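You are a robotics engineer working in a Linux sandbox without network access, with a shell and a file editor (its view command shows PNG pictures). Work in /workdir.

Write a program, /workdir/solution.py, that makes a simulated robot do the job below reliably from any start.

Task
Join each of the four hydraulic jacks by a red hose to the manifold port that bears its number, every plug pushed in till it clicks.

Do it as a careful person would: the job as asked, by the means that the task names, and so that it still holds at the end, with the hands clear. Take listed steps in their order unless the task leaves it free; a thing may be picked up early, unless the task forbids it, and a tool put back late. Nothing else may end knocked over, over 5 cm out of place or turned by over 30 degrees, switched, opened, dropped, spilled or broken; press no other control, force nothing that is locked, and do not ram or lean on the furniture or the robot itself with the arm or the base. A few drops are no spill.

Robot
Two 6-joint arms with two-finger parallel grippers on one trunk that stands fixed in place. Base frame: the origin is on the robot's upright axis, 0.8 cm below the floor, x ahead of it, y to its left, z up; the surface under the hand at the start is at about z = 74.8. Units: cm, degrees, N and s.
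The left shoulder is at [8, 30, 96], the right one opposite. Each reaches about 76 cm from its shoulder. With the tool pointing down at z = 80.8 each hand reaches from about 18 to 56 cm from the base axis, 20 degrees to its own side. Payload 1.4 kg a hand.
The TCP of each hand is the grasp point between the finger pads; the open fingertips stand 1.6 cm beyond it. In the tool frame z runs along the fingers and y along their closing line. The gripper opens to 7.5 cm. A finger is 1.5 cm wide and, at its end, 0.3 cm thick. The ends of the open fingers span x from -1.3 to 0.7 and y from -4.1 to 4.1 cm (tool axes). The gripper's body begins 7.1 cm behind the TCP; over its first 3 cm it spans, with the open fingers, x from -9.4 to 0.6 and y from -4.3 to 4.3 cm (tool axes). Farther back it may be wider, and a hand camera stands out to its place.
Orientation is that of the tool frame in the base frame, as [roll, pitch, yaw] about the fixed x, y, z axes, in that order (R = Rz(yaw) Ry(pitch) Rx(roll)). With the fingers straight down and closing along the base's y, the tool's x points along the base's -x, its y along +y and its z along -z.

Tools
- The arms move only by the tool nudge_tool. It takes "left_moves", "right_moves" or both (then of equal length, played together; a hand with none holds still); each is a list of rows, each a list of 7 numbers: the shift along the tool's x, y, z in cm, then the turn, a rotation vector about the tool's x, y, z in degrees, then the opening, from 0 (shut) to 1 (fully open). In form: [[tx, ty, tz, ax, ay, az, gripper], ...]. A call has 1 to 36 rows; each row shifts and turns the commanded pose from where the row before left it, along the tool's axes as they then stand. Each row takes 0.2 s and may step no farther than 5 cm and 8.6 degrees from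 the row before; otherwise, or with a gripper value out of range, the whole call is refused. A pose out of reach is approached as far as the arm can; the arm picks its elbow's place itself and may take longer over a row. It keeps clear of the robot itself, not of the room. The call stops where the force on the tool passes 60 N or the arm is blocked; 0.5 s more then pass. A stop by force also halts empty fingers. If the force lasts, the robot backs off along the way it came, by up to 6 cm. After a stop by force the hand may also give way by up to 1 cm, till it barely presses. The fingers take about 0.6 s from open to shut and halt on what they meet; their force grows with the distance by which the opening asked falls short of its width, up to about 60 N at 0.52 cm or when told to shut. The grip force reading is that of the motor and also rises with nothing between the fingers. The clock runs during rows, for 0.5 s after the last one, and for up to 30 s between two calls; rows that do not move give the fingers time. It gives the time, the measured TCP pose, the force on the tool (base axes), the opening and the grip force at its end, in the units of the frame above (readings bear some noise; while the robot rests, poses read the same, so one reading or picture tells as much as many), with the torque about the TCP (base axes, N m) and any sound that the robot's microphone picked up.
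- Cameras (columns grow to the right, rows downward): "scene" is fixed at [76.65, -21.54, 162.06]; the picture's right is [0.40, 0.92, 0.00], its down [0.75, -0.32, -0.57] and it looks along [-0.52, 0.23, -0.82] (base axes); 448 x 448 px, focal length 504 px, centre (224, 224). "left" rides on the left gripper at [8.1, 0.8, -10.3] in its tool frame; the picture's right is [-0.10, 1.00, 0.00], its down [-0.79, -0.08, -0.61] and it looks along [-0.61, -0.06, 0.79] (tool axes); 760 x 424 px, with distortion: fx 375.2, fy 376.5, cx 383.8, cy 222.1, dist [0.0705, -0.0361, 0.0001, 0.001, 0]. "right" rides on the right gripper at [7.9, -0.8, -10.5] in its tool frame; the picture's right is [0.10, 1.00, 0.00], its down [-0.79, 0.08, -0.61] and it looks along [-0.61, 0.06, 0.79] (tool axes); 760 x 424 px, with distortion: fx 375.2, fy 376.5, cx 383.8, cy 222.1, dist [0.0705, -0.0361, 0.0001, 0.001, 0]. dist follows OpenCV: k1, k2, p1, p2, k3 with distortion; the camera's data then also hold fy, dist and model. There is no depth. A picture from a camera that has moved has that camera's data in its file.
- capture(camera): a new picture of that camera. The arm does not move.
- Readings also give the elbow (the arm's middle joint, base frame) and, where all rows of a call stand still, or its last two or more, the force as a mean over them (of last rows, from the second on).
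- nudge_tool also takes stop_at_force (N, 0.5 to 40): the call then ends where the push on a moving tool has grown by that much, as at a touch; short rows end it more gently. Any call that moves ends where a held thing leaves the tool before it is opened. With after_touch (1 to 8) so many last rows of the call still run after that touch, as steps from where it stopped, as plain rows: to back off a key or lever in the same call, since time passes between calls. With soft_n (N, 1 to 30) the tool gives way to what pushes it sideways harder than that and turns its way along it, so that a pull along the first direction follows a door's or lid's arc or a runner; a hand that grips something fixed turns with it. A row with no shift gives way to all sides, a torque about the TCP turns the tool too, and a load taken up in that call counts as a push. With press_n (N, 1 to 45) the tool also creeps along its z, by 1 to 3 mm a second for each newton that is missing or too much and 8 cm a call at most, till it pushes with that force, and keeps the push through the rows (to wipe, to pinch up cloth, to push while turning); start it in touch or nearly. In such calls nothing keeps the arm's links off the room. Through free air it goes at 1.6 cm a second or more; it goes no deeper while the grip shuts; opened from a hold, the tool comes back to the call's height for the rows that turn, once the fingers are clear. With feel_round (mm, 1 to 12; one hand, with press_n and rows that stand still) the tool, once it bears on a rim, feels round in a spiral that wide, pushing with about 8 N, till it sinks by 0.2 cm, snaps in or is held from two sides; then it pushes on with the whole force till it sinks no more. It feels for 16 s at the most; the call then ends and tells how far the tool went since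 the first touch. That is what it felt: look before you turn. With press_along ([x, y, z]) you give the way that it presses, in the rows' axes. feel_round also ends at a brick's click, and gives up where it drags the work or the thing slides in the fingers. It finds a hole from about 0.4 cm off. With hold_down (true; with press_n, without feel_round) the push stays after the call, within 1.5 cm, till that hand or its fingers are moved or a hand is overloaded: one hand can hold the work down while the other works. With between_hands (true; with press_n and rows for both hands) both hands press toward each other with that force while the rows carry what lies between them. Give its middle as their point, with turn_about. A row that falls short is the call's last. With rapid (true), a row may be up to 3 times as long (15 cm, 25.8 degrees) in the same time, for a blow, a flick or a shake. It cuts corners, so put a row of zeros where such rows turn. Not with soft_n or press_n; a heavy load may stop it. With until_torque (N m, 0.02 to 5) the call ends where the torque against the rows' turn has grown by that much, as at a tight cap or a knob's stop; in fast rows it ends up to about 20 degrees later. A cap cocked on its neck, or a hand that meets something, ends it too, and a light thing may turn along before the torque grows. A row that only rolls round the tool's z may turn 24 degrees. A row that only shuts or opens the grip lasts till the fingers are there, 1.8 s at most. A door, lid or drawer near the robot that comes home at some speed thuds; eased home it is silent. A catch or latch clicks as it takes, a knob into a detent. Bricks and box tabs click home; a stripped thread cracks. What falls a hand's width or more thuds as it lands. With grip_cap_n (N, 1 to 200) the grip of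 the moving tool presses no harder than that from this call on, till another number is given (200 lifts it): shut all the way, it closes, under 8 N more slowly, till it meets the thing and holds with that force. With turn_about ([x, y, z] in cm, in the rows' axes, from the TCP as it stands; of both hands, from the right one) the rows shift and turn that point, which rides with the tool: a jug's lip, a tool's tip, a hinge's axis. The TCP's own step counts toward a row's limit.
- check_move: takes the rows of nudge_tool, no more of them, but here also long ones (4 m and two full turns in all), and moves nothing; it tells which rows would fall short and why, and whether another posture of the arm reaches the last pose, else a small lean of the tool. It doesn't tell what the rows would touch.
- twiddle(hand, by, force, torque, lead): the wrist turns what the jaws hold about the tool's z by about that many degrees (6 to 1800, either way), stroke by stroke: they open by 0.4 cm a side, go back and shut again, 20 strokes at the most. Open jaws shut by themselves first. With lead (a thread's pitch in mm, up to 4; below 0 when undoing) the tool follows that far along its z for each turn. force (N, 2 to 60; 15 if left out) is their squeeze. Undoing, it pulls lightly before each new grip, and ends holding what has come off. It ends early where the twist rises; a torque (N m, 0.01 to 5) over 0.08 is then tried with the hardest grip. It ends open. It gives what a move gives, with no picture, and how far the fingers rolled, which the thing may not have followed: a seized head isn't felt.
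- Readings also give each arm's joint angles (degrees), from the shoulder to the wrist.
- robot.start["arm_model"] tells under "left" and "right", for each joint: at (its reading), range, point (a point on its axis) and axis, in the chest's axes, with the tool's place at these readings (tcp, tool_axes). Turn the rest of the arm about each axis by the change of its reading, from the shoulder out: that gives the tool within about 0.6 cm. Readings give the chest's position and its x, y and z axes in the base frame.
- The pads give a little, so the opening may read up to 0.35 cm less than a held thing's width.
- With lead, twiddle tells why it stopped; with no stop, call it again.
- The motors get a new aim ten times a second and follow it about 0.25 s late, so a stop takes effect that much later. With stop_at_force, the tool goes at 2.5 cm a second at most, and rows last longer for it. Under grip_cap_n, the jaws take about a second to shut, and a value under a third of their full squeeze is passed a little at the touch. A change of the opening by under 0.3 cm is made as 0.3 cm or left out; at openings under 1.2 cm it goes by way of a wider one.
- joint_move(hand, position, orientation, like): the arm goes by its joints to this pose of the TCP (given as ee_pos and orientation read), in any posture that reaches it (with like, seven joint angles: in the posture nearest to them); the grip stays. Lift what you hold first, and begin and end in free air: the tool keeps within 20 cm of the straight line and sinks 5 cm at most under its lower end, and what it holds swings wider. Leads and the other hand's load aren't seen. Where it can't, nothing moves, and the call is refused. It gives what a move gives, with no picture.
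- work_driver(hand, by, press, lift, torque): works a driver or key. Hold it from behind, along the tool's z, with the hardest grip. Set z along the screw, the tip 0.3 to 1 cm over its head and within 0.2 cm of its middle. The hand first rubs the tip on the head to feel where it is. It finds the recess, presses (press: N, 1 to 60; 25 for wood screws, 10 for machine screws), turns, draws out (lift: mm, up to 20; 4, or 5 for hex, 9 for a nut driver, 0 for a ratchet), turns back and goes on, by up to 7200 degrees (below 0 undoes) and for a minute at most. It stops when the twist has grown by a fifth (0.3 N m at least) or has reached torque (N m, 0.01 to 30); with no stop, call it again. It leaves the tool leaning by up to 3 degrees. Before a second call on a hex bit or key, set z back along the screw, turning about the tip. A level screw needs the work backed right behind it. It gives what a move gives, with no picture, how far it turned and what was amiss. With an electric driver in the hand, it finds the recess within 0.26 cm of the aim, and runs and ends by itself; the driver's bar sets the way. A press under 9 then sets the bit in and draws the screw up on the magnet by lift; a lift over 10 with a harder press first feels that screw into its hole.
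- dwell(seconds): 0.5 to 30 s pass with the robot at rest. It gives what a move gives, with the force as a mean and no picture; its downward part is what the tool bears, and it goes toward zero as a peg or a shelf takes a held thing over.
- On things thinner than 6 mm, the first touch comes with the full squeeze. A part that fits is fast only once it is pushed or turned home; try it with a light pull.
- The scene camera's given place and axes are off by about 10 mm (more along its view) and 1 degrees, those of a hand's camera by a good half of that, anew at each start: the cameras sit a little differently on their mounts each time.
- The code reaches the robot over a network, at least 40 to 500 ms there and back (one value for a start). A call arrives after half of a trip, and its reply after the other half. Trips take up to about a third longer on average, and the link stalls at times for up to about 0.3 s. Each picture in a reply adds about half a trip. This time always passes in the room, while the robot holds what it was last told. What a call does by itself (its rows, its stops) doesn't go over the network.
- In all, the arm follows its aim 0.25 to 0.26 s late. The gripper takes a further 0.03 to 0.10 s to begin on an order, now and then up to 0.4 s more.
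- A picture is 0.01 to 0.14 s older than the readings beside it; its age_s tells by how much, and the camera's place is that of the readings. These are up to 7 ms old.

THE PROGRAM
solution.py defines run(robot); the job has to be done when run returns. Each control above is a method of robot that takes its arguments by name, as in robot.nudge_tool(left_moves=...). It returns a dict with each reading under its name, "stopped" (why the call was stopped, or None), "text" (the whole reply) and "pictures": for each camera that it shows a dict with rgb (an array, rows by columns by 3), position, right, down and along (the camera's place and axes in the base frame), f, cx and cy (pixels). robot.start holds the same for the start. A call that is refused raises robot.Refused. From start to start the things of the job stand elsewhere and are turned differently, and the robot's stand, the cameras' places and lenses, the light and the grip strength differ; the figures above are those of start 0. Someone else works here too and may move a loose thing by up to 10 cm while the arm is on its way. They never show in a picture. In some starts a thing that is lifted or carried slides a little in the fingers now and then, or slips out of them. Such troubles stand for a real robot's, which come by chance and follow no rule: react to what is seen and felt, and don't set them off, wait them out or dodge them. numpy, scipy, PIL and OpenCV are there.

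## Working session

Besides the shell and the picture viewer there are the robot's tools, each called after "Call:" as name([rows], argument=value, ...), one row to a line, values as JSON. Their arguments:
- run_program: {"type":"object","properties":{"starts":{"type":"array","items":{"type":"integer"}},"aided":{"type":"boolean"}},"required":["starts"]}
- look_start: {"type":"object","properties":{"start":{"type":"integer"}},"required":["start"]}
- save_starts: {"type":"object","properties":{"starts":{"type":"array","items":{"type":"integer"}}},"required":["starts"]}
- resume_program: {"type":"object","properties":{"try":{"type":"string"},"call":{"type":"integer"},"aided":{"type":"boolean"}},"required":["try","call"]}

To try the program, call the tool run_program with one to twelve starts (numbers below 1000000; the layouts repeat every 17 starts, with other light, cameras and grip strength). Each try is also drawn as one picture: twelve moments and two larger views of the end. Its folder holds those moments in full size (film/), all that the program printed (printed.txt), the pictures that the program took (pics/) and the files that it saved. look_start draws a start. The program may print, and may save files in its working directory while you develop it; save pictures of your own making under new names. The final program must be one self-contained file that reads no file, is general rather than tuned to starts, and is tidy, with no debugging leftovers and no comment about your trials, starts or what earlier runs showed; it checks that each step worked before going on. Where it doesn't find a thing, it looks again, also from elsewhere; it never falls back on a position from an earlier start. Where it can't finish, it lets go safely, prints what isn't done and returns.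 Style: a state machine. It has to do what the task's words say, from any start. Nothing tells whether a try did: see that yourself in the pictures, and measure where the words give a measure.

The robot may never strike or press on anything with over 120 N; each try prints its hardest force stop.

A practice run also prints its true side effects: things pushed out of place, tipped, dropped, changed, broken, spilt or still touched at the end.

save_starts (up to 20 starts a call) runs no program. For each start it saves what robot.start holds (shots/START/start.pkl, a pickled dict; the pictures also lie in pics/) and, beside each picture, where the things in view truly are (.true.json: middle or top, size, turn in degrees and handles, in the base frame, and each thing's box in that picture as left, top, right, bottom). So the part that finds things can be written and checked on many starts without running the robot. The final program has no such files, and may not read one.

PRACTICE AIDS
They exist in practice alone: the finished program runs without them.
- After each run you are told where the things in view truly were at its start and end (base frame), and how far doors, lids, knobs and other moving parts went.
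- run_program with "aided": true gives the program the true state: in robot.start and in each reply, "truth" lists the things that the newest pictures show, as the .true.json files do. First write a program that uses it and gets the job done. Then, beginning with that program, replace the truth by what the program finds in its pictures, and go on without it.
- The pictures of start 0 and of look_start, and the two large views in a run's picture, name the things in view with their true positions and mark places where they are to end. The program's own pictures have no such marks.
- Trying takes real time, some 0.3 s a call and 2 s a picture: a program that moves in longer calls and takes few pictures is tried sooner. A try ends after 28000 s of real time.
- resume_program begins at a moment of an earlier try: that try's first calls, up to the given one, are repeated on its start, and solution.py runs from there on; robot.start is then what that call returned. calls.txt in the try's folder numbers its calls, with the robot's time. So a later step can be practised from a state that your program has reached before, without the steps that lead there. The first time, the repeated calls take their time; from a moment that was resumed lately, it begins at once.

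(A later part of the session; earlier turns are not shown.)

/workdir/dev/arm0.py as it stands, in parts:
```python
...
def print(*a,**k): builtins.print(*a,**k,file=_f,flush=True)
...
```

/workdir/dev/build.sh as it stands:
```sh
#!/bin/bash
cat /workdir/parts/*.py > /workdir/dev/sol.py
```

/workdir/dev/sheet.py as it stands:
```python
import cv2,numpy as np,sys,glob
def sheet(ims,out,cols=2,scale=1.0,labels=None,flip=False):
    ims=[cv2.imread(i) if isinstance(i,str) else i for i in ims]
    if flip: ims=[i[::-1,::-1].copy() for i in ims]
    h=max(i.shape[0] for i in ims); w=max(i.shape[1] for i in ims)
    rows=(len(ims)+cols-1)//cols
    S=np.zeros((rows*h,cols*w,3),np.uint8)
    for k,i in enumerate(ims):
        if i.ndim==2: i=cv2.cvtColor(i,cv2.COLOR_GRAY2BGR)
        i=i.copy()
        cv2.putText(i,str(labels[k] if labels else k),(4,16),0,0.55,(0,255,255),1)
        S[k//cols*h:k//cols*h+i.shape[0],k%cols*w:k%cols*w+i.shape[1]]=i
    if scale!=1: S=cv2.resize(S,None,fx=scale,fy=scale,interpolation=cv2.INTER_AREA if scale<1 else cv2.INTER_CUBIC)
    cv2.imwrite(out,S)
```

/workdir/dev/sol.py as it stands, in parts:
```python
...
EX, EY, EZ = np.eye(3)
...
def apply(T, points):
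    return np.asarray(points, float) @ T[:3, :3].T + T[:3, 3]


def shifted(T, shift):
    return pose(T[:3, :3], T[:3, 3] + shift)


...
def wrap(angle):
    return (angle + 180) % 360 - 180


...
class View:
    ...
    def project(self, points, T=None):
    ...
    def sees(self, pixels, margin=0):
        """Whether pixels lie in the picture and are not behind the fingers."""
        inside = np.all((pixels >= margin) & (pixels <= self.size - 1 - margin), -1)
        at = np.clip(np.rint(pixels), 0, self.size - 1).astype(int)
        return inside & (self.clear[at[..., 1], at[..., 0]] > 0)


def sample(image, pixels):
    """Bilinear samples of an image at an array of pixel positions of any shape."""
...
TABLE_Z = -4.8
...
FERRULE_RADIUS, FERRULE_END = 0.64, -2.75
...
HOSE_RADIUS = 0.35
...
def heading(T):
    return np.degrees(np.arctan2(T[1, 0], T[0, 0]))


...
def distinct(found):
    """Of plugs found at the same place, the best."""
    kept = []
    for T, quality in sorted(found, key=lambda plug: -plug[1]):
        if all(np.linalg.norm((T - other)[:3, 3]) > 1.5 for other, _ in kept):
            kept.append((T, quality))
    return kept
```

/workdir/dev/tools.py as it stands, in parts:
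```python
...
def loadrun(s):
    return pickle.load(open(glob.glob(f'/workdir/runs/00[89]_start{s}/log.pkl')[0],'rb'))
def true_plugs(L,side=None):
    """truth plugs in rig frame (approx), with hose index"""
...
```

View /workdir/v/show.png

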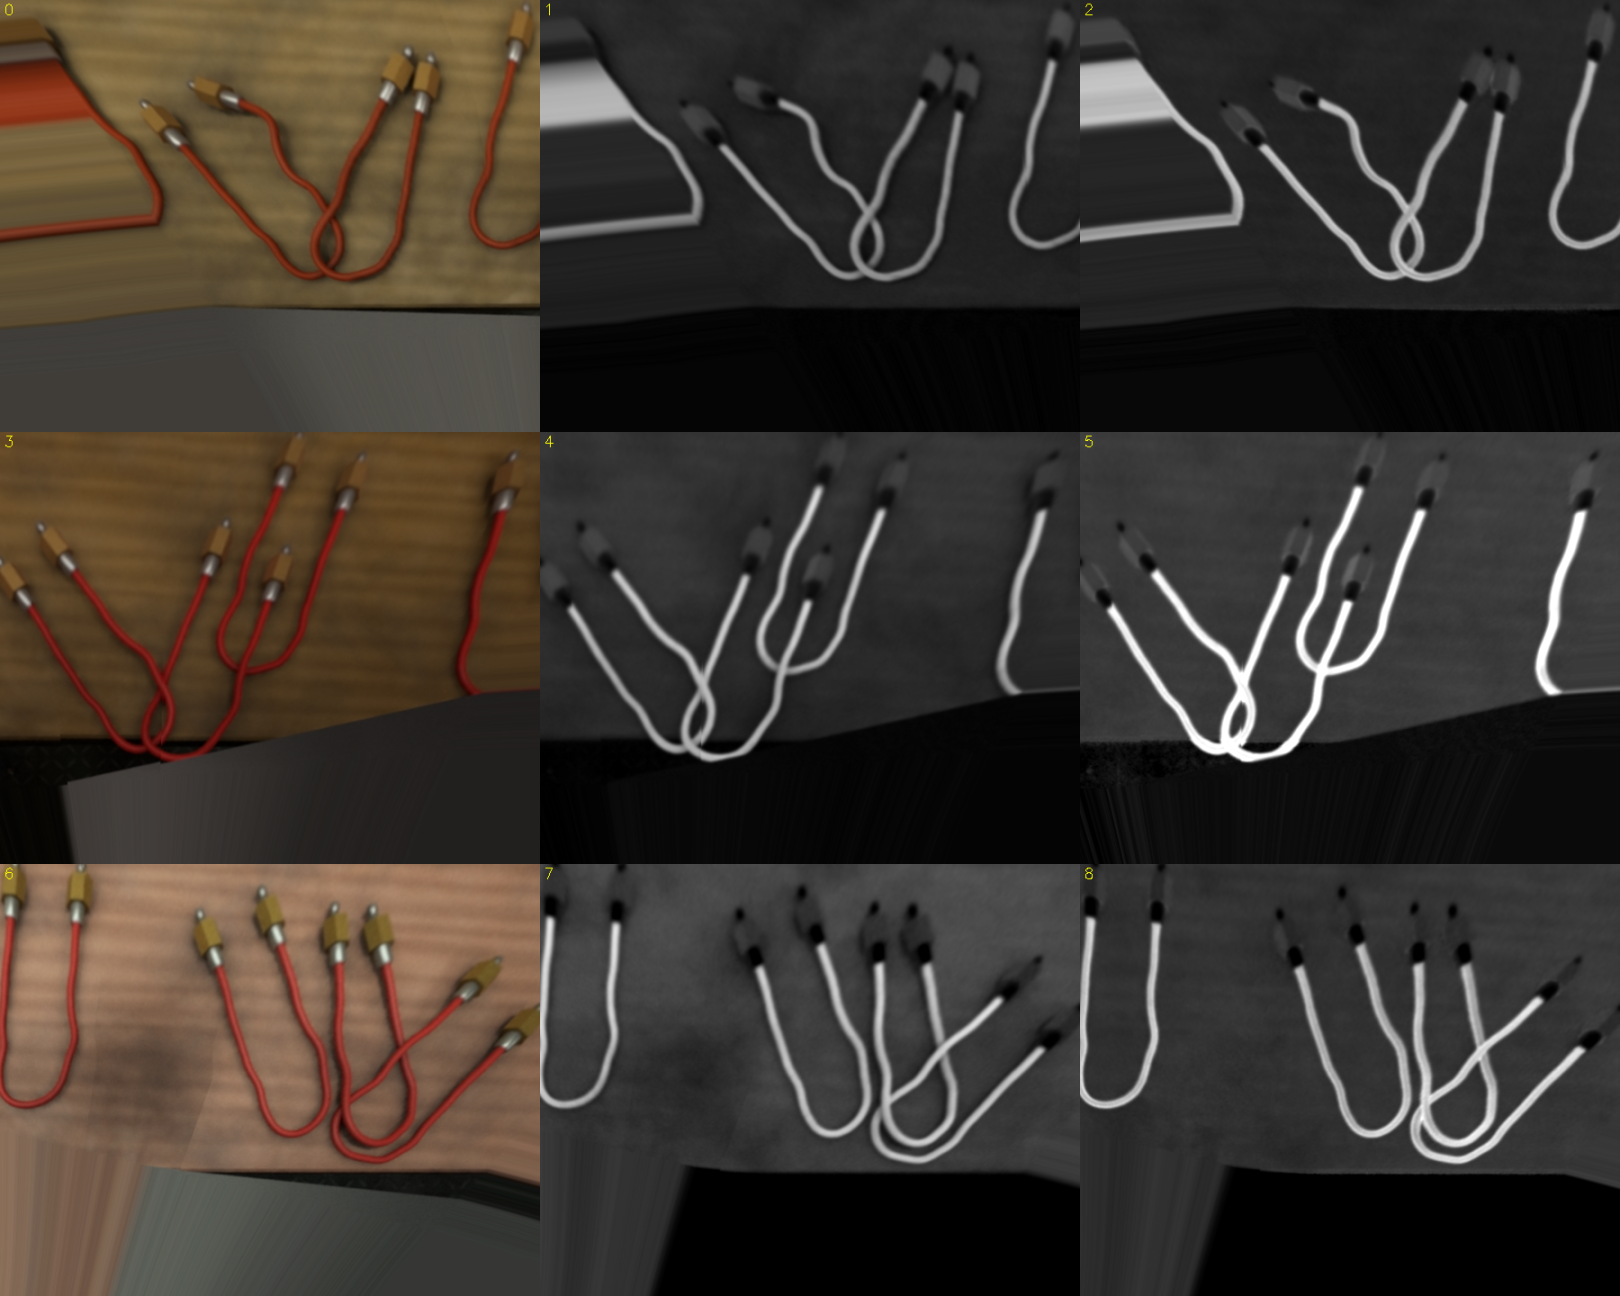

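```bash
cd /workdir; cat > parts/f_hose.py <<'E'


# ---------------------------------------------------------------- which plugs share a hose

HOSE_LENGTH, HOSE_STEP = 38.0, 0.5
HOSE_Z = TABLE_Z + HOSE_RADIUS
NO_HOSE = 60.0


def hose_map(view, plugs):
    """What a step of a hose's middle line costs at each pixel: little on a red ridge, more beside it."""
    colour = cv2.GaussianBlur(view.rgb.astype(np.float32), (0, 0), 0.6)
    red = colour[..., 0] - colour[..., 1]
    stubs = view.project([apply(T, (FERRULE_END - 0.6) * EX) for T in plugs])
    table = view.project(np.stack(np.meshgrid(np.arange(-28, -2), np.arange(-25, 25), [TABLE_Z]), -1))
    low = np.median(sample(red, table[view.sees(table)]))
    usual = np.median(sample(red, stubs[view.sees(stubs)])) - low
    ridge = (red - low) / np.maximum(cv2.dilate(red, np.ones((25, 25))) - low, max(0.6 * usual, 10))
    cost = 3 * np.clip(0.95 - ridge, 0, 1) ** 1.5
    off_table = red < 0.35 * low
    cost[off_table | (view.clear == 0)] = 0.5
    cost[[0, -1]] = cost[:, [0, -1]] = 0.5
    return cost


def follow_hose(view, cost_map, plug, others):
    """Follows the hose that leaves a plug, by a beam search. Gives what it costs to end at each of the others."""
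    turns = np.array([-28, -18, -10, -4, 0, 4, 10, 18, 28])
    start = apply(plug, FERRULE_END * EX)
    ends = np.array([apply(T, FERRULE_END * EX) for T in others])
    ends_at, ends_way = ends[:, 0] + 1j * ends[:, 1], np.array([heading(T) for T in others])
    way = np.full(5, heading(plug) + 180)
    at = complex(*start[:2]) + 1j * np.exp(1j * np.radians(way)) * np.linspace(-0.4, 0.4, 5)
    cost, best = np.zeros(5), np.full(len(others), NO_HOSE)
    trail, paths = at[:, None], [None] * len(others)
    for length in np.arange(HOSE_STEP, 1.25 * HOSE_LENGTH, HOSE_STEP):
        before = np.repeat(at, len(turns))
        way = (way[:, None] + turns).ravel()
        at = before + HOSE_STEP * np.exp(1j * np.radians(way))
        height = HOSE_Z + 0.1 + (start[2] - HOSE_Z) / (1 + (length / 9) ** 3)
        line = np.stack([(before + at) / 2, at])
        seen = sample(cost_map, view.project(np.stack([line.real, line.imag, height + 0 * line.real], -1)))
        cost = (cost[:, None] + (turns / 16) ** 2).ravel() + seen.mean(0) - 0.1
        order = np.argsort(cost)
        cells = np.rint(at.real * 5) + 1000 * np.rint(at.imag * 5) + 1e6 * np.rint(way % 360 / 8)
        order = order[np.sort(np.unique(cells[order], return_index=True)[1])][:700]
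        at, way, cost = at[order], way[order], cost[order]
        trail = np.c_[trail[order // len(turns)], at]
        arrival = (cost[:, None] + np.abs((at[:, None] - ends_at) / 0.6) ** 2 + (wrap(way[:, None] - ends_way) / 20) ** 2
                   + 3 * np.log1p(((length - HOSE_LENGTH) / 1.5) ** 2))
        for j in np.flatnonzero(arrival.min(0) < best):
            best[j], paths[j] = arrival[:, j].min(), trail[arrival[:, j].argmin()]
    return best, paths


def pairings(items):
    """All ways to split an even number of items into pairs."""
    if not items:
        yield []
    for k in range(1, len(items)):
        for rest in pairings(items[1:k] + items[k + 1:]):
            yield [(items[0], items[k])] + rest
E
sh dev/build.sh
cat > dev/t_trace.py <<'E'
from tools import *
import time
D=pickle.load(open('/tmp/stations.pkl','rb'))
ims=[]
for s in range(17):
    V,F=D[s]; st,L=loadrun(s)
    sides=[k for k in V if not (s in (5,9) and k=='left') and not (s==3 and k=='right')]
    P=[T for T,q in distinct([f for k in sides for f in F[k] if f[1]>0.62])]
    tp=true_plugs(L,'right' if s in(5,9,13,15) else 'left')
    idx=[tp[int(np.argmin([np.linalg.norm((T-U)[:2,3]) for U,_,_ in tp]))][1] for T in P]
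    if len(P)%2: print(s,'odd'); 
    tot=0; out=''
    for k in sides:
        v=V[k]; own=[min([f[0] for f in F[k]]+[shifted(T,EZ*0)],key=lambda U:np.linalg.norm((U-T)[:3,3])+(1.4 if not any(U is f[0] for f in F[k]) else 0)) for T in P]
        t=time.time(); cm=hose_map(v,own)
        R=[follow_hose(v,cm,T,own) for T in own]; C=np.array([r[0] for r in R]); C=(C+C.T)/2; tot=tot+C
        if len(P)%2: continue
        res=sorted((sum(C[p] for p in pr),pr) for pr in pairings(list(range(len(P)))))
        ok=all(idx[a]==idx[b] for a,b in res[0][1])
        out+=f"  {k} {'ok' if ok else 'WRONG'} m={res[1][0]-res[0][0]:.1f} {np.round([C[p] for p in res[0][1]],0)} L {[ (len(R[a][1][b])-1)*0.5 if R[a][1][b] is not None else 0 for a,b in res[0][1]]}"
        im=v.rgb[...,::-1].copy()
        for n,(a,b) in enumerate(res[0][1]):
            p=R[a][1][b]
            if p is not None: cv2.polylines(im,[np.int32(v.project(np.c_[p.real,p.imag,0*p.real+HOSE_Z+0.15])*16)],False,[(0,255,0),(255,255,0),(255,0,255),(255,255,255)][n],1,cv2.LINE_AA,4)
        ims.append(im)
    if len(P)%2==0:
        res=sorted((sum(tot[p] for p in pr),pr) for pr in pairings(list(range(len(P)))))
        print(s,len(P),all(idx[a]==idx[b] for a,b in res[0][1]),'%.1f'%(res[1][0]-res[0][0]),out,'%.1fs'%(time.time()-t))
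pickle.dump(ims,open('/tmp/ims.pkl','wb'))
E
cd dev; python t_trace.py
```

```text
0 8 True 94.4   left ok m=36.8 [9. 3. 8. 3.] L [36.5, 37.0, 36.5, 37.0]  right ok m=57.5 [ 7.  4. 12.  7.] L [37.0, 37.5, 36.0, 37.0] 0.8s
1 8 True 41.8   left ok m=1.0 [10. 59.  5. 60.] L [36.5, 3.0, 36.5, 0]  right ok m=7.7 [60. 52.  3.  4.] L [0, 2.0, 37.0, 37.0] 0.8s
2 8 True 19.3   left WRONG m=1.9 [ 3.  5.  5. 50.] L [37.0, 37.0, 37.5, 2.0]  right ok m=21.2 [20.  6.  6.  5.] L [36.5, 36.5, 37.0, 37.0] 0.8s
3 8 True 53.9   left ok m=53.9 [ 6.  5.  6. 60.] L [37.0, 37.0, 37.0, 0] 0.8s
4 8 True 24.5   left ok m=11.7 [5. 5. 4. 4.] L [36.5, 37.0, 37.0, 37.0]  right ok m=12.9 [4. 4. 4. 3.] L [37.0, 37.0, 37.0, 37.0] 0.8s
5 8 True 32.5   right ok m=32.5 [ 4.  9. 60. 13.] L [36.5, 37.5, 0, 36.5] 0.8s
6 8 True 12.0   left ok m=5.4 [ 5.  3.  7. 16.] L [37.0, 37.0, 36.0, 37.0]  right ok m=6.7 [ 6. 60.  4. 11.] L [36.5, 0, 37.0, 37.0] 0.8s
7 8 True 23.4   left ok m=12.2 [12.  5. 60.  4.] L [37.0, 37.0, 0, 38.0]  right ok m=11.2 [15.  5.  4.  6.] L [37.5, 37.0, 37.0, 36.0] 0.8s
8 8 True 76.3   left ok m=52.1 [60.  4.  8.  6.] L [0, 37.0, 36.5, 36.5]  right ok m=24.2 [44.  4. 40. 12.] L [37.0, 37.0, 37.0, 37.0] 0.8s
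9 odd
10 8 True 106.5   left ok m=55.0 [ 4.  3.  5. 60.] L [37.0, 37.0, 37.0, 0]  right ok m=49.3 [ 5. 60.  5. 11.] L [37.0, 0, 37.0, 37.0] 0.9s
11 8 True 110.2   left ok m=54.8 [60.  4.  5.  5.] L [0, 37.0, 37.0, 37.0]  right ok m=55.4 [ 5.  3.  3. 60.] L [37.0, 37.0, 37.0, 0] 0.8s
12 8 True 49.1   left ok m=36.1 [37.  8.  9.  6.] L [0, 36.0, 37.0, 37.0]  right WRONG m=0.0 [60. 27. 60. 60.] L [0, 36.5, 0, 0] 1.0s
13 8 True 56.2   left ok m=47.0 [ 4.  4.  4. 60.] L [37.5, 36.5, 37.0, 0]  right WRONG m=0.0 [ 4. 12. 60. 60.] L [37.0, 36.5, 0, 0] 0.9s
14 8 True 62.9   left ok m=34.1 [60.  7.  4.  5.] L [0, 36.5, 37.0, 37.0]  right ok m=19.7 [60.  8. 33.  8.] L [0, 37.5, 0, 37.0] 0.9s
15 8 True 5.9   left ok m=5.4 [ 4. 60.  6.  9.] L [37.0, 0, 37.0, 37.0]  right ok m=0.5 [60.  4.  6. 13.] L [0, 36.5, 36.0, 37.0] 1.0s
16 8 True 7.4   left ok m=4.8 [ 6. 10.  4.  4.] L [37.0, 36.5, 37.0, 37.0]  right ok m=2.7 [12.  8. 60.  4.] L [37.0, 36.5, 0, 37.0] 0.9s
```

```bash
cd /workdir; sed -i 's/^HOSE_LENGTH, HOSE_STEP = 38.0/HOSE_LENGTH, HOSE_STEP = 37.0/; s/^NO_HOSE = 60.0/NO_HOSE = 35.0/; s|+ 3 \* np.log1p(((length - HOSE_LENGTH) / 1.5) \*\* 2))|+ 5 * np.log1p(((length - HOSE_LENGTH) / 1.2) ** 2))|' parts/f_hose.py; sh dev/build.sh
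cat > dev/t_trace2.py <<'E'
from tools import *
D=pickle.load(open('/tmp/stations.pkl','rb'))
ims=[]
def rect(v,img,x0=-42,x1=-2,y0=-30,y1=20,sc=12):
    xs=np.arange(x1,x0,-1/sc); ys=np.arange(y1,y0,-1/sc)
    g=np.stack(np.meshgrid(xs,ys,[-4.35],indexing='ij'),-1)[:,:,0]
    return sample(img,v.project(g)), lambda p: np.c_[(y1-p.imag)*sc,(x1-p.real)*sc]
for s,k in ((15,'right'),(16,'left'),(6,'left')):
    V,F=D[s]; v=V[k]
    P=[T for T,q in distinct([f for kk in V for f in [(f[0],f[1]+(kk==k)) for f in F[kk] if f[1]>0.62]])]
    cm=hose_map(v,P); R=[follow_hose(v,cm,T,P) for T in P]; C=np.array([r[0] for r in R]); C=(C+C.T)/2
    res=sorted((sum(C[p] for p in pr),pr) for pr in pairings(list(range(len(P)))))
    ims.append(np.uint8(255-np.clip(rect(v,cm)[0]*100,0,255)))
    for c,pr in res[:2]:
        im,f=rect(v,v.rgb[...,::-1].copy())
        print(s,c,[(round(C[a,b],1),R[a][1][b] is not None and (len(R[a][1][b])-1)/2) for a,b in pr])
        for n,(a,b) in enumerate(pr):
            p=R[a][1][b]
            if p is not None: cv2.polylines(im,[np.int32(f(p)*16)],False,[(0,255,0),(255,255,0),(255,0,255),(255,255,255)][n],1,cv2.LINE_AA,4)
        ims.append(im)
sheet(ims,'/workdir/v/show.png',3,0.9)
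E
cd dev; python t_trace2.py
```

```text
15 55.2996648450587 [(np.float64(2.9), 36.5), (np.float64(12.2), 37.0), (np.float64(35.0), False), (np.float64(5.2), 36.5)]
15 64.19825376082377 [(np.float64(2.9), 36.5), (np.float64(8.2), 37.0), (np.float64(18.0), 31.0), (np.float64(35.0), False)]
16 20.647775941287982 [(np.float64(9.1), 36.5), (np.float64(5.2), 37.0), (np.float64(3.0), 37.0), (np.float64(3.3), 37.0)]
16 26.02025634602184 [(np.float64(8.8), 36.5), (np.float64(3.0), 37.0), (np.float64(3.3), 37.0), (np.float64(10.9), 37.0)]
6 27.372410787089535 [(np.float64(4.2), 37.0), (np.float64(1.9), 37.0), (np.float64(6.3), 36.5), (np.float64(15.0), 37.0)]
6 37.75590916386934 [(np.float64(4.2), 37.0), (np.float64(1.9), 37.0), (np.float64(13.0), 37.5), (np.float64(18.6), 34.5)]
```

View /workdir/v/show.png

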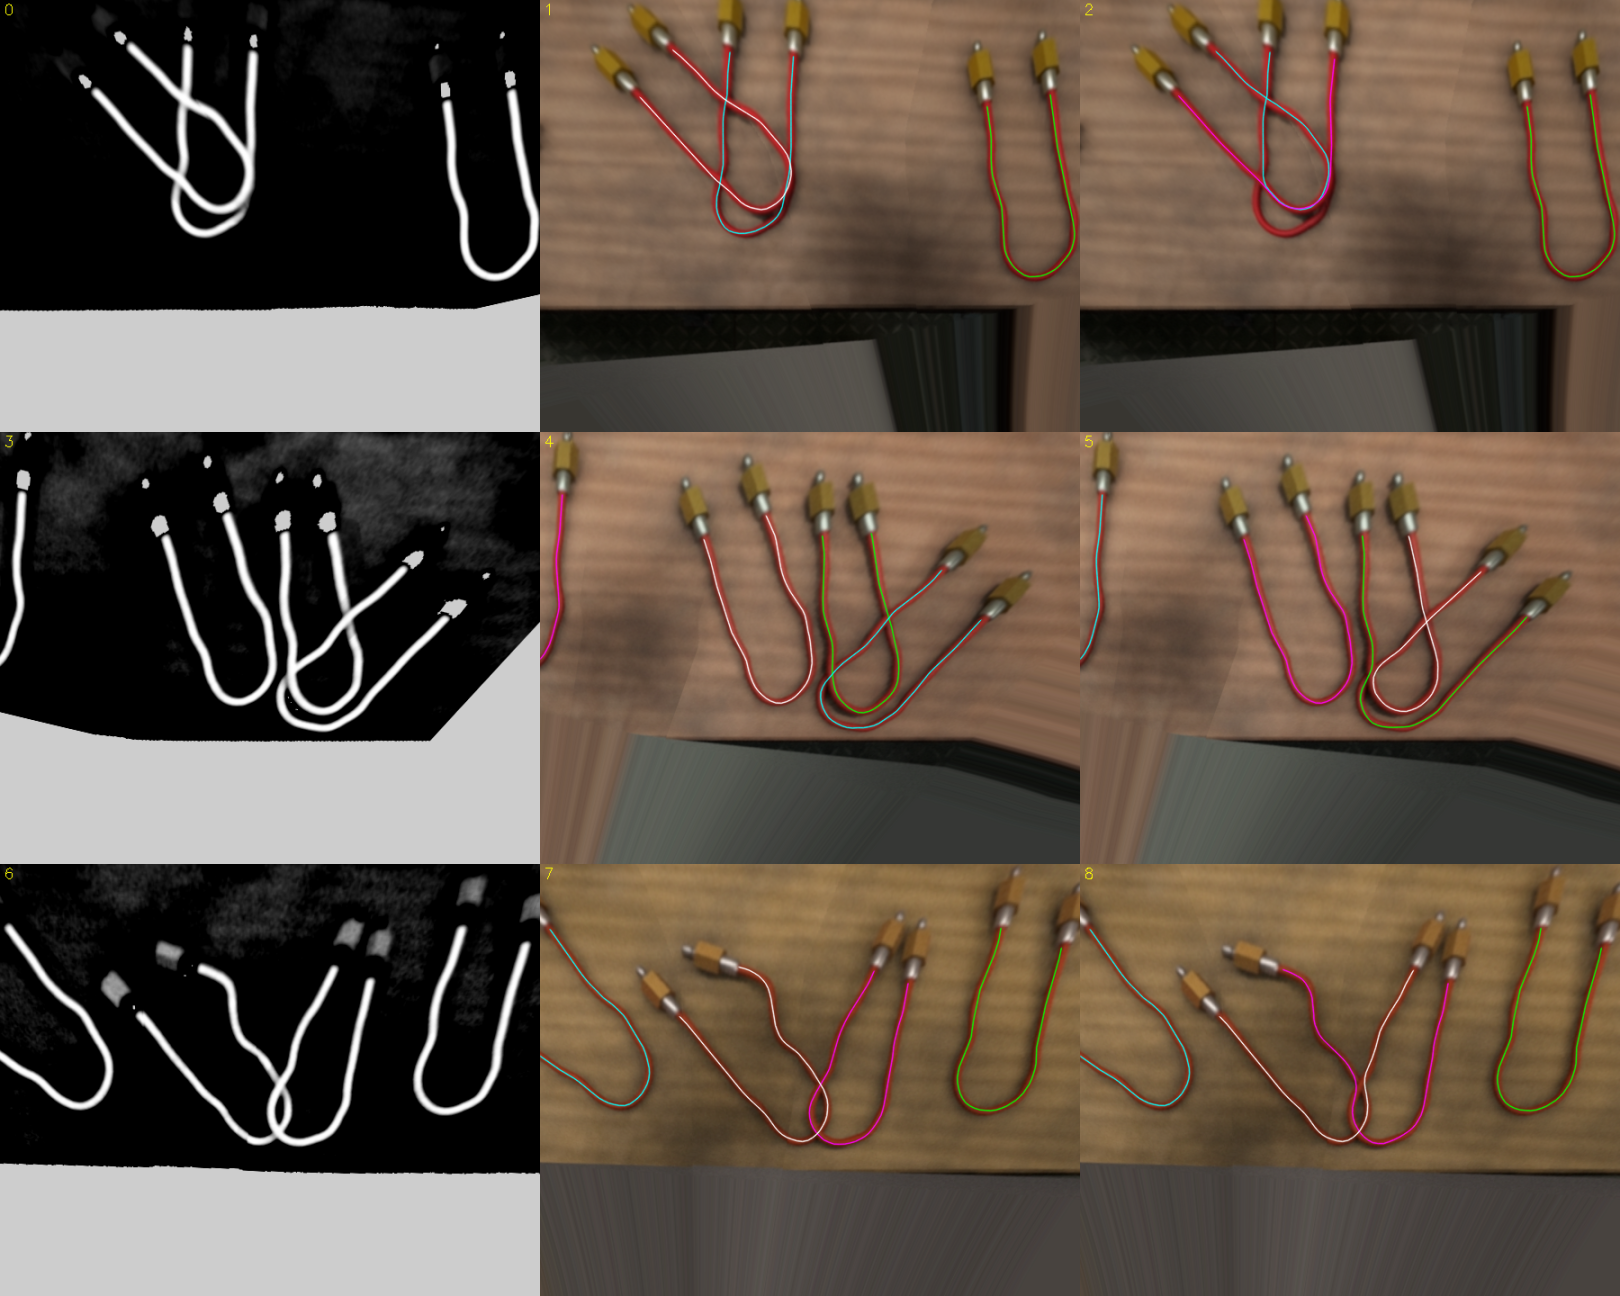

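```bash
cd /workdir; cat > dev/t_show.py <<'E'
from tools import *
ims=[]
for r in ('010_start0','010_start12'):
    st,L=pickle.load(open(f'../runs/{r}/log.pkl','rb'))
    I=[i for i,e in enumerate(L) if e['tag']=='front']
    A=[i for i,e in enumerate(L) if e['tag']=='after']
    for i in ([I[0],I[0]+5,A[0]] if r=='010_start0' else [I[1],I[1]+5,A[1]]):
        e=L[i]; im=e['pic']['rgb'][...,::-1].copy()
        if e['marks'] is not None:
            for p in e['marks'][1]: cv2.circle(im,tuple(np.int32(p)),4,(0,255,0),1)
        ims.append(im)
sheet([ims[i] for i in (0,3,1,4,2,5)],'/workdir/v/show.png',2,1.0,flip=True)
E
cd dev; python t_show.py
```

```text
(no output)
```

View /workdir/v/show.png

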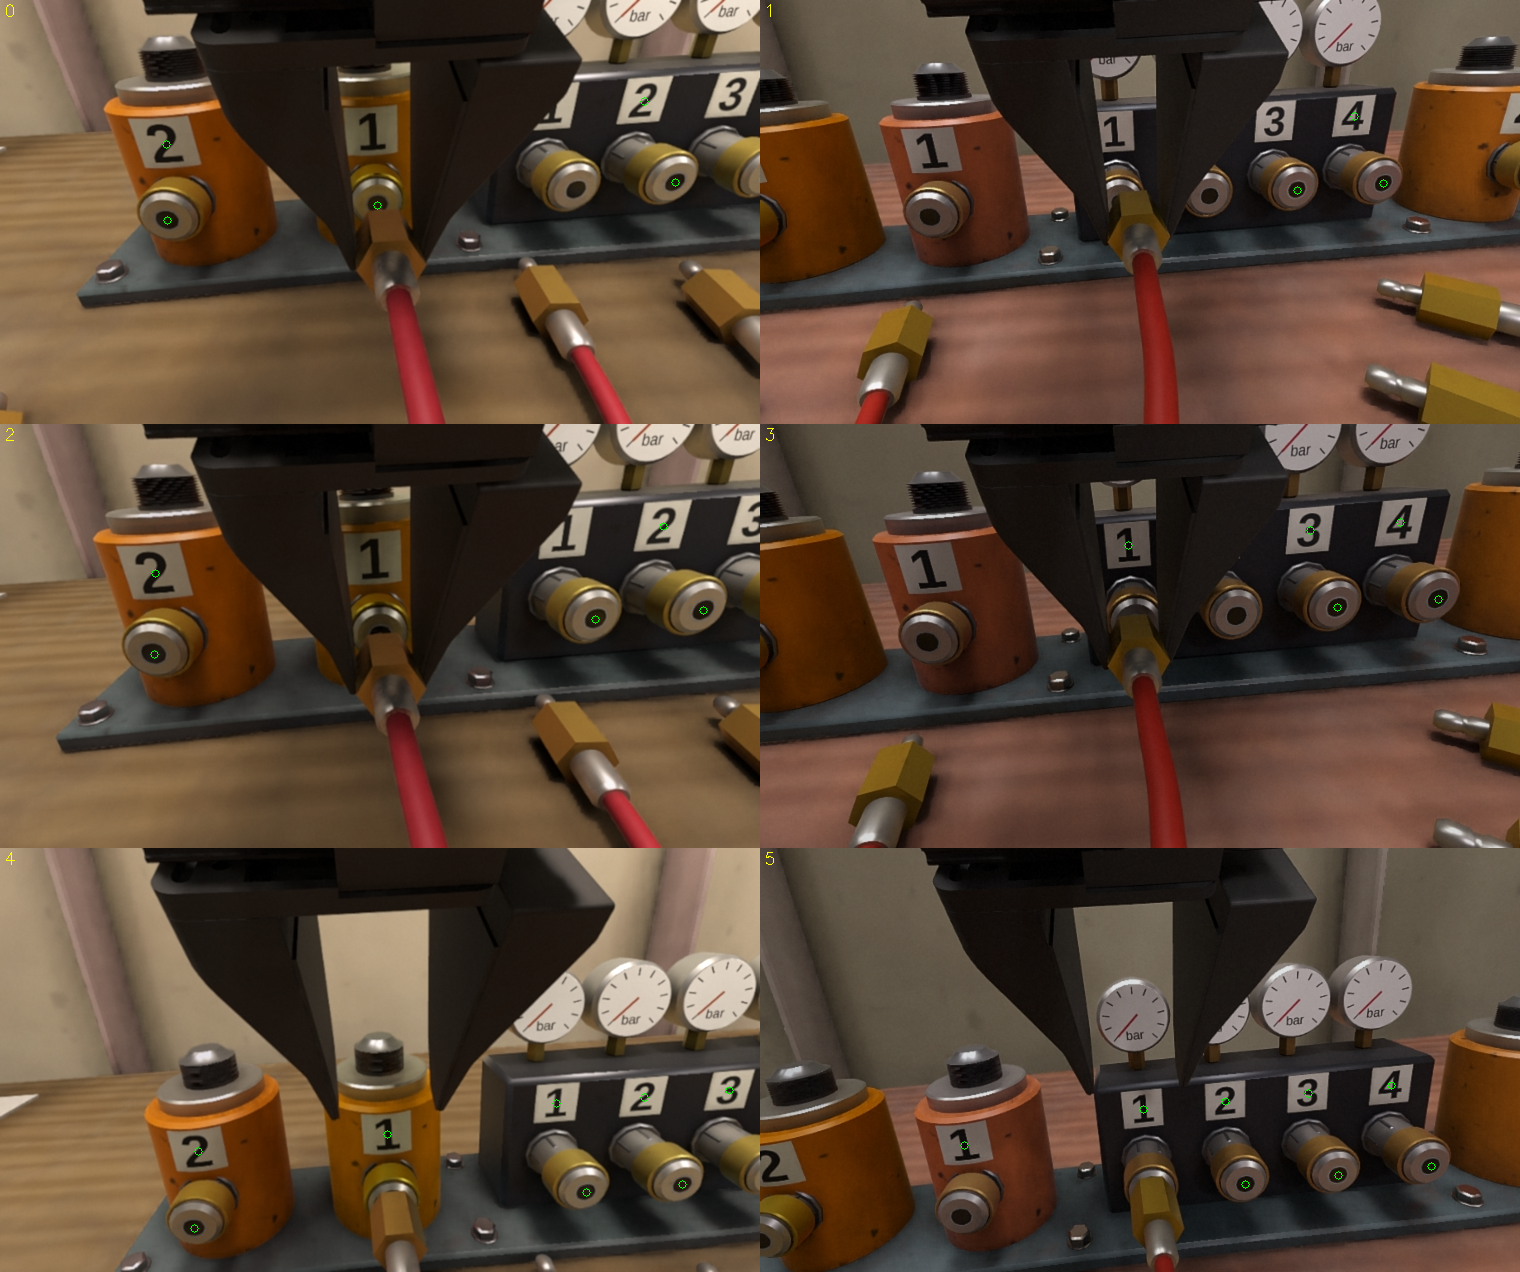

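```bash
cd /workdir; cat runs/0*/log.txt runs/0*/printed.txt 2>/dev/null | grep -o "\[['\"].*\]$" | sed 's/[0-9.-]\+/N/g' | sort | uniq -c | sort -rn | head -20; cat runs/010_start12/log.txt | cut -c1-200 | sed -n 1,75p
```

```text
     17 ['stops so far: N']
     10 ['stopped in row N (left hand): the arm was blocked (hand on something outside); the commanded pose is now the measured one']
      3 ['the left tool went since the first touch: [N, N, N]', 'stops so far: N']
      3 ['stopped in row N (left hand): the arm was blocked; the commanded pose is now the measured one']
      2 ['heard: snap']
      1 ['stops so far: N', 'stopped in row N (left hand): the arm was blocked (hand on something outside); the commanded pose is now the measured one']
      1 ['right hand out of reach, approached as far as the arm can: row N (row N: joint N at its end (N is at the shoulder); short by N cm and N degrees)']
      1 ['heard: snap', 'stopped in row N (left hand): the arm was blocked (hand on something outside); the commanded pose is now the measured one']
fingers True [ 0.04 -0.1  -0.72 -0.04  0.18  0.23]
12
6 [-49.82  -1.09 -78.44   0.04  -0.06  -3.35   0.01  -0.19  -0.42  -0.07   0.49   1.52   0.03  -0.1   -0.72  -0.05   0.21   0.22]
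10 [-49.38  -0.6  -77.67   0.06  -0.05  -4.04   0.02   0.16   0.16  -0.02  -0.04   2.27   0.03  -0.1   -0.72  -0.05   0.19   0.22]
8 [-49.34  -0.69 -77.59   0.05  -0.03  -3.95   0.01   0.2    0.19   0.02  -0.1    2.22   0.03  -0.1   -0.72  -0.04   0.2    0.22]
plug [-10.57  13.4   -3.49] -12.980325111009833 90
left t 16.9 at [-10.94  13.39   1.01] F [-0.2 -1.1  0.9] w 3.81 None []
table [-10.8   13.17  -3.75] [ -0.53  -0.51 -13.4 ] 0.9682539682539683
left t 18.5 at [-11.15  13.18  -2.49] F [-0.3  0.4  0.5] w 3.81 None []
left t 19.5 at [-11.19  13.35  -2.95] F [-1.   1.   3.4] w 3.78 None []
left t 21.1 at [-11.05  13.3   -2.9 ] F [-0.7 -0.7  0.5] w 2.06 None []
left t 22.9 at [-11.29  13.51   4.4 ] F [ 0.4  0.5 -1.2] w 2.06 None []
   lift 9 tip [-8.39 -3.08  3.63] ang [  0.01  -0.07 -13.64] H [0.35 0.02 0.67] [-0.38 -1.18 -0.45] 0.89
left t 25.5 at [-4.99 15.48  1.69] F [-0.1 -0.3  0.3] w 2.06 None []
   front 7 tip [-1.92 -0.6   0.95] ang [-0.41 -0.08 -0.61] H [0.27 0.03 0.72] [-0.37 -0.69 -0.44] 0.87
left t 27.0 at [-4.76 16.03  0.73] F [-0.6  0.7 -0.4] w 2.06 None []
   servo 8 tip [-1.84  0.02 -0.06] ang [-0.1   1.03  0.36] H [0.36 0.04 0.65] [-0.69 -0.41 -0.22] 0.91
left t 28.3 at [-3.92 16.05  0.93] F [-0.8  0.3 -0.8] w 2.06 None []
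   servo 6 tip [-1.01  0.12  0.26] ang [ 0.32 -0.83  0.14] H [0.37 0.02 0.63] [-0.29 -1.32 -0.44] 0.91
left t 29.6 at [-3.24 15.89  1.02] F [-0.3  0.4 -0.1] w 2.06 None []
   servo 6 tip [-0.29 -0.08  0.24] ang [-0.3   0.11 -0.18] H [0.36 0.05 0.63] [-0.53 -0.53 -0.82] 0.87
left t 30.9 at [-3.23 15.88  0.99] F [-0.7 -0.3 -0.8] w 2.06 None []
   servo 6 tip [-0.28 -0.08  0.27] ang [-0.33 -0.31 -0.15] H [0.36 0.05 0.64] [-0.57 -0.96 -0.79] 0.89
left t 32.3 at [-3.23 16.01  0.95] F [-1.3  0.7 -0.9] w 2.06 None []
   servo 7 tip [-0.29  0.11  0.27] ang [ 0.33 -0.5   0.31] H [0.36 0.04 0.62] [-0.31 -1.19 -0.51] 0.96
left t 34.0 at [-2.83 15.99  0.98] F [ 0.1  0.5 -1. ] w 2.06 None []
   enter 7 tip [ 0.05 -0.07  0.27] ang [-0.02  0.26 -0.8 ] H [0.38 0.03 0.59] [-0.8  -1.1  -1.14] 0.89
left t 35.7 at [-2.64 15.97  0.96] F [-5.   0.6  3.4] w 2.06 None []
   enter 6 tip [ 0.18 -0.08  0.24] ang [-0.55  0.97 -0.74] H [0.38 0.   0.54] [-1.28 -1.34 -1.51] 0.89
qc-q [-0.33  0.8  -0.88 -1.71  0.08  0.05]
dq/N [-0.08 -0.13 -0.28 -1.31  0.27  0.01]
left t 37.6 at [-2.57 15.93  0.99] F [-1.1 -0.4  1.8] w 2.06 None []
   push8 rows 5 6 tip [ 0.32 -0.04  0.24] ang [ 0.2   1.22 -0.26] H [0.39 0.02 0.58] [-0.68 -1.24 -1.1 ] 0.94
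     dq [-0.1  0.2 -0.6  0.6 -0.1 -0.1]
left t 40.4 at [-2.26 15.83  1.08] F [ 2.2 -0.6 -1.7] w 2.06 None []
   push14 rows 9 6 tip [0.7  0.04 0.24] ang [0.61 2.53 1.01] H [0.39 0.06 0.62] [-0.11  1.08  0.04] 0.87
     dq [ 0.1 -0.1  0.2 -1.1  0.1  0. ]
left t 43.5 at [-2.07 15.99  1.1 ] F [ 2.8 -0.3 -1.1] w 2.06 None []
   push19 rows 11 6 tip [0.86 0.03 0.21] ang [0.   2.05 0.76] H [0.37 0.03 0.66] [-0.51  0.68 -0.12] 0.89
     dq [-0.1  0.   0.1 -1.1 -0.1 -0.2]
left t 47.0 at [-2.13 15.78  1.03] F [ 2.  -0.7  0.8] w 2.06 None []
   push24 rows 13 6 tip [0.84 0.05 0.21] ang [0.48 1.55 1.25] H [0.4  0.08 0.66] [-0.02  0.36  0.21] 0.93
     dq [ 0.1  0.   0.3 -1.5 -0.1 -0.1]
left t 49.7 at [-2.33 16.18  1.16] F [-0.6 -0.4 -3.5] w 2.06 stopped in row 9 (left hand): the arm was blocked; the commanded pose is now the measured one ['stopped in row 9 (left hand): the arm was b
   push29 rows 15 6 tip [0.41 0.02 0.22] ang [-0.97  3.47  0.32] H [0.46 0.03 0.59] [-1.11  1.16 -0.44] 0.89
     dq [-0.3 -0.3  0.1 -0.1 -0.6 -0.1]
left t 52.2 at [-2.19 15.97  1.9 ] F [-4.3  0.5  0. ] w 1.78 stopped in row 9 (left hand): the arm was blocked (hand on something outside); the commanded pose is now the measured one ['stopped in row 
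   push34 rows 17 6 tip [ 0.36 -0.1   0.17] ang [ 3.73  3.7  -1.13] H [ 0.99 -0.    1.22] [ 3.42  1.95 -1.41] 0.76
     dq [-0.3 -1.4 -0.1  0.4 -0.4 -0.6]
left t 54.7 at [-2.66 16.1   2.03] F [-3.1 -0.2 -0.9] w 1.78 stopped in row 8 (left hand): the arm was blocked (hand on something outside); the commanded pose is now the measured one ['stopped in row 
   push39 rows 19 6 tip [0.35 0.   0.29] ang [ 5.56  4.55 -0.16] H [ 0.65 -0.1   1.36] [ 4.8   1.78 -0.36] 0.75
     dq [-0.4 -1.7 -0.4  2.2 -0.6 -0.8]
left t 56.2 at [-2.51 15.85  1.74] F [ 1.6 -0.3 -1.9] w 1.78 None []
   pull 6 tip [ 0.18  0.01 -0.22] ang [ 1.86  1.86 -0.38] H [ 1.24 -0.03  1.38] [ 1.1   2.96 -1.36] 0.64
left t 57.7 at [-1.91 16.15  1.82] F [-3.8 -0.5  0.6] w 1.78 None []
   back 6 tip [ 0.49 -0.08  0.05] ang [ 4.06  2.37 -1.04] H [ 1.23 -0.03  1.26] [ 3.12  1.88 -1.38] 0.72
left t 59.4 at [-0.95 16.12  2.09] F [-0.2 -0.7  1. ] w 3.39 None []
left t 61.3 at [-2.55 16.08  8.84] F [ 0.6 -0.3 -0.8] w 3.39 None []
[-8.12 20.95 -3.28] [39.4, 24.6, 74.1];[-9.27 26.86 -3.28] [37.8, 30.4, 74.1];[-6.41  4.07 -3.27] [42.4, 7.9, 74.1];[-2.69 17.22 -3.28] [45.1, 21.3, 74.1];[-9.84 -2.79 -3.27] [39.5, 0.8, 74.1];[-4.94 
plug [-6.4   4.07 -3.27] -30.410491372974555 90
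left t 66.2 at [-6.88  4.81  1.05] F [-1.9  1.7  0.1] w 3.81 None []
table [-6.87  3.97 -3.69] [ -0.97  -0.03 -29.98] 0.9523809523809523
left t 67.7 at [-7.08  3.98 -2.25] F [ 0.  -0.2  0.1] w 3.81 None []
left t 68.7 at [-7.06  3.91 -2.77] F [-0.5  0.2  0.9] w 3.81 None []
left t 70.3 at [-7.08  3.96 -2.83] F [0.8 0.2 1. ] w 2.06 None []
left t 72.1 at [-7.45  4.48  4.28] F [-0.1 -0.4 -1.7] w 2.06 None []
   lift 6 tip [-4.77 -3.91  3.34] ang [  0.37   1.33 -29.6 ] H [ 0.3  -0.    0.78] [0.18 0.37 0.29] 0.91
left t 74.7 at [-4.9   6.63  1.77] F [ 0.8  0.  -0.3] w 2.06 None []
   front 3 tip [-2.01 -0.38  1.07] ang [-0.63 -1.35 -0.75] H [0.39 0.03 0.65] [ 0.12 -0.64  0.07] 0.94
left t 76.2 at [-4.42  6.87  0.78] F [ 0.6 -0.1 -1.3] w 2.06 None []
   servo 4 tip [-1.42 -0.   -0.03] ang [-0.04  0.23 -0.09] H [0.38 0.04 0.73] [-0.1  -0.29 -0.14] 0.91
left t 77.5 at [-3.74  6.82  1.04] F [-1.5  0.7 -0.6] w 2.06 None []
   servo 3 tip [-0.78 -0.05  0.25] ang [-0.55 -0.23  0.01] H [0.37 0.01 0.7 ] [-0.48 -0.63 -0.44] 0.91
left t 78.9 at [-3.63  6.96  0.95] F [-0.9 -0.1 -0.7] w 2.06 None []
   servo 3 tip [-0.72  0.07  0.15] ang [0.28 0.26 0.04] H [0.39 0.03 0.67] [-0.14 -0.56 -0.39] 0.94
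```

```bash
cd /workdir; python - <<'E'
import pickle
st=pickle.load(open('shots/0/start.pkl','rb'))
print(st.keys()); print(st['arm_model']['left']); print(st['text'][:1500] if 'text' in st else '')
E
cat runs/010_start12/calls.txt | head -20
```

```text
dict_keys(['stopped', 'text', 'clock', 'left_ee_pos', 'left_orientation', 'left_ft_force', 'left_torque', 'left_width', 'left_grip_force', 'left_joint angles', 'left_elbow', 'right_ee_pos', 'right_orientation', 'right_ft_force', 'right_torque', 'right_width', 'right_grip_force', 'right_joint angles', 'right_elbow', 'chest position', 'chest axes', 'pictures', 'arm_model'])
{'at': [-0.2, 26.92, 0.0, 93.16, 59.64, 90.35, -0.14], 'range': [[-148.0, 173.0], [-88.0, 118.0], [0.0, 0.0], [2.0, 175.0], [-88.0, 88.0], [2.0, 178.0], [-118.0, 118.0]], 'point': [[6.0, 30.0, -4.09], [8.0, 30.0, 0.0], [8.0, 30.0, 0.0], [19.95, 30.05, 23.54], [44.16, 30.13, 16.45], [48.14, 30.15, 9.07], [44.21, 30.16, 5.52]], 'axis': [[0.0, 0.0, -1.0], [-0.0035, 1.0, 0.0], [0.0, 0.0, 0.0], [-0.0035, 1.0, 0.0], [-0.0035, 1.0, 0.0], [1.0, 0.0035, 0.0048], [-0.0048, -0.0062, 1.0]], 'slides': [False, False, False, False, False, False, False], 'tcp': [39.87, 30.23, -7.6], 'tool_axes': [[-1.0, -0.001, -0.0048], [-0.001, 1.0, 0.0062], [0.0048, 0.0062, -1.0]]}
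clock: 0.0
left_ee_pos: [39.86, 30.24, 88.41]
left_orientation: [179.6, 0.3, -179.9]
left_ft_force: [0.7, -0.1, -0.4]
left_torque: [-0.01, 0.01, -0.04]
left_width: 7.49
left_grip_force: 0.0
left_joint angles: [-0.2, 26.9, 0.0, 93.2, 59.6, 90.4, -0.1]
left_elbow: [20.0, 30.0, 119.5]
right_ee_pos: [39.07, -30.26, 88.39]
right_orientation: [-179.6, -1.7, 180.0]
right_ft_force: [-0.3, -0.2, -0.6]
right_torque: [-0.02, 0.04, -0.02]
right_width: 7.49
right_grip_force: 0.1
right_joint angles: [-0.2, 27.1, 0.0, 93.3, 61.3, 90.4, -0.2]
right_elbow: [20.01, -30.1, 119.49]
chest position: [-0.0, -0.0, 96.0]
chest axes: [[1.0, 0.0, 0.0], [0.0, 1.0, 0.0], [0.0, 0.0, 1.0]]
1 2.2 s nudge_tool
2 3.6 s nudge_tool
3 3.7 s capture
4 5.4 s nudge_tool
5 5.5 s capture
6 7.6 s nudge_tool
7 7.7 s capture
8 9.8 s nudge_tool
9 9.9 s capture
10 12.3 s nudge_tool
11 12.5 s capture
12 14.7 s nudge_tool
13 14.8 s capture
14 16.9 s nudge_tool
15 17.0 s capture
16 18.5 s nudge_tool
17 19.5 s nudge_tool
18 21.1 s nudge_tool
19 22.9 s nudge_tool
20 23.0 s capture
```

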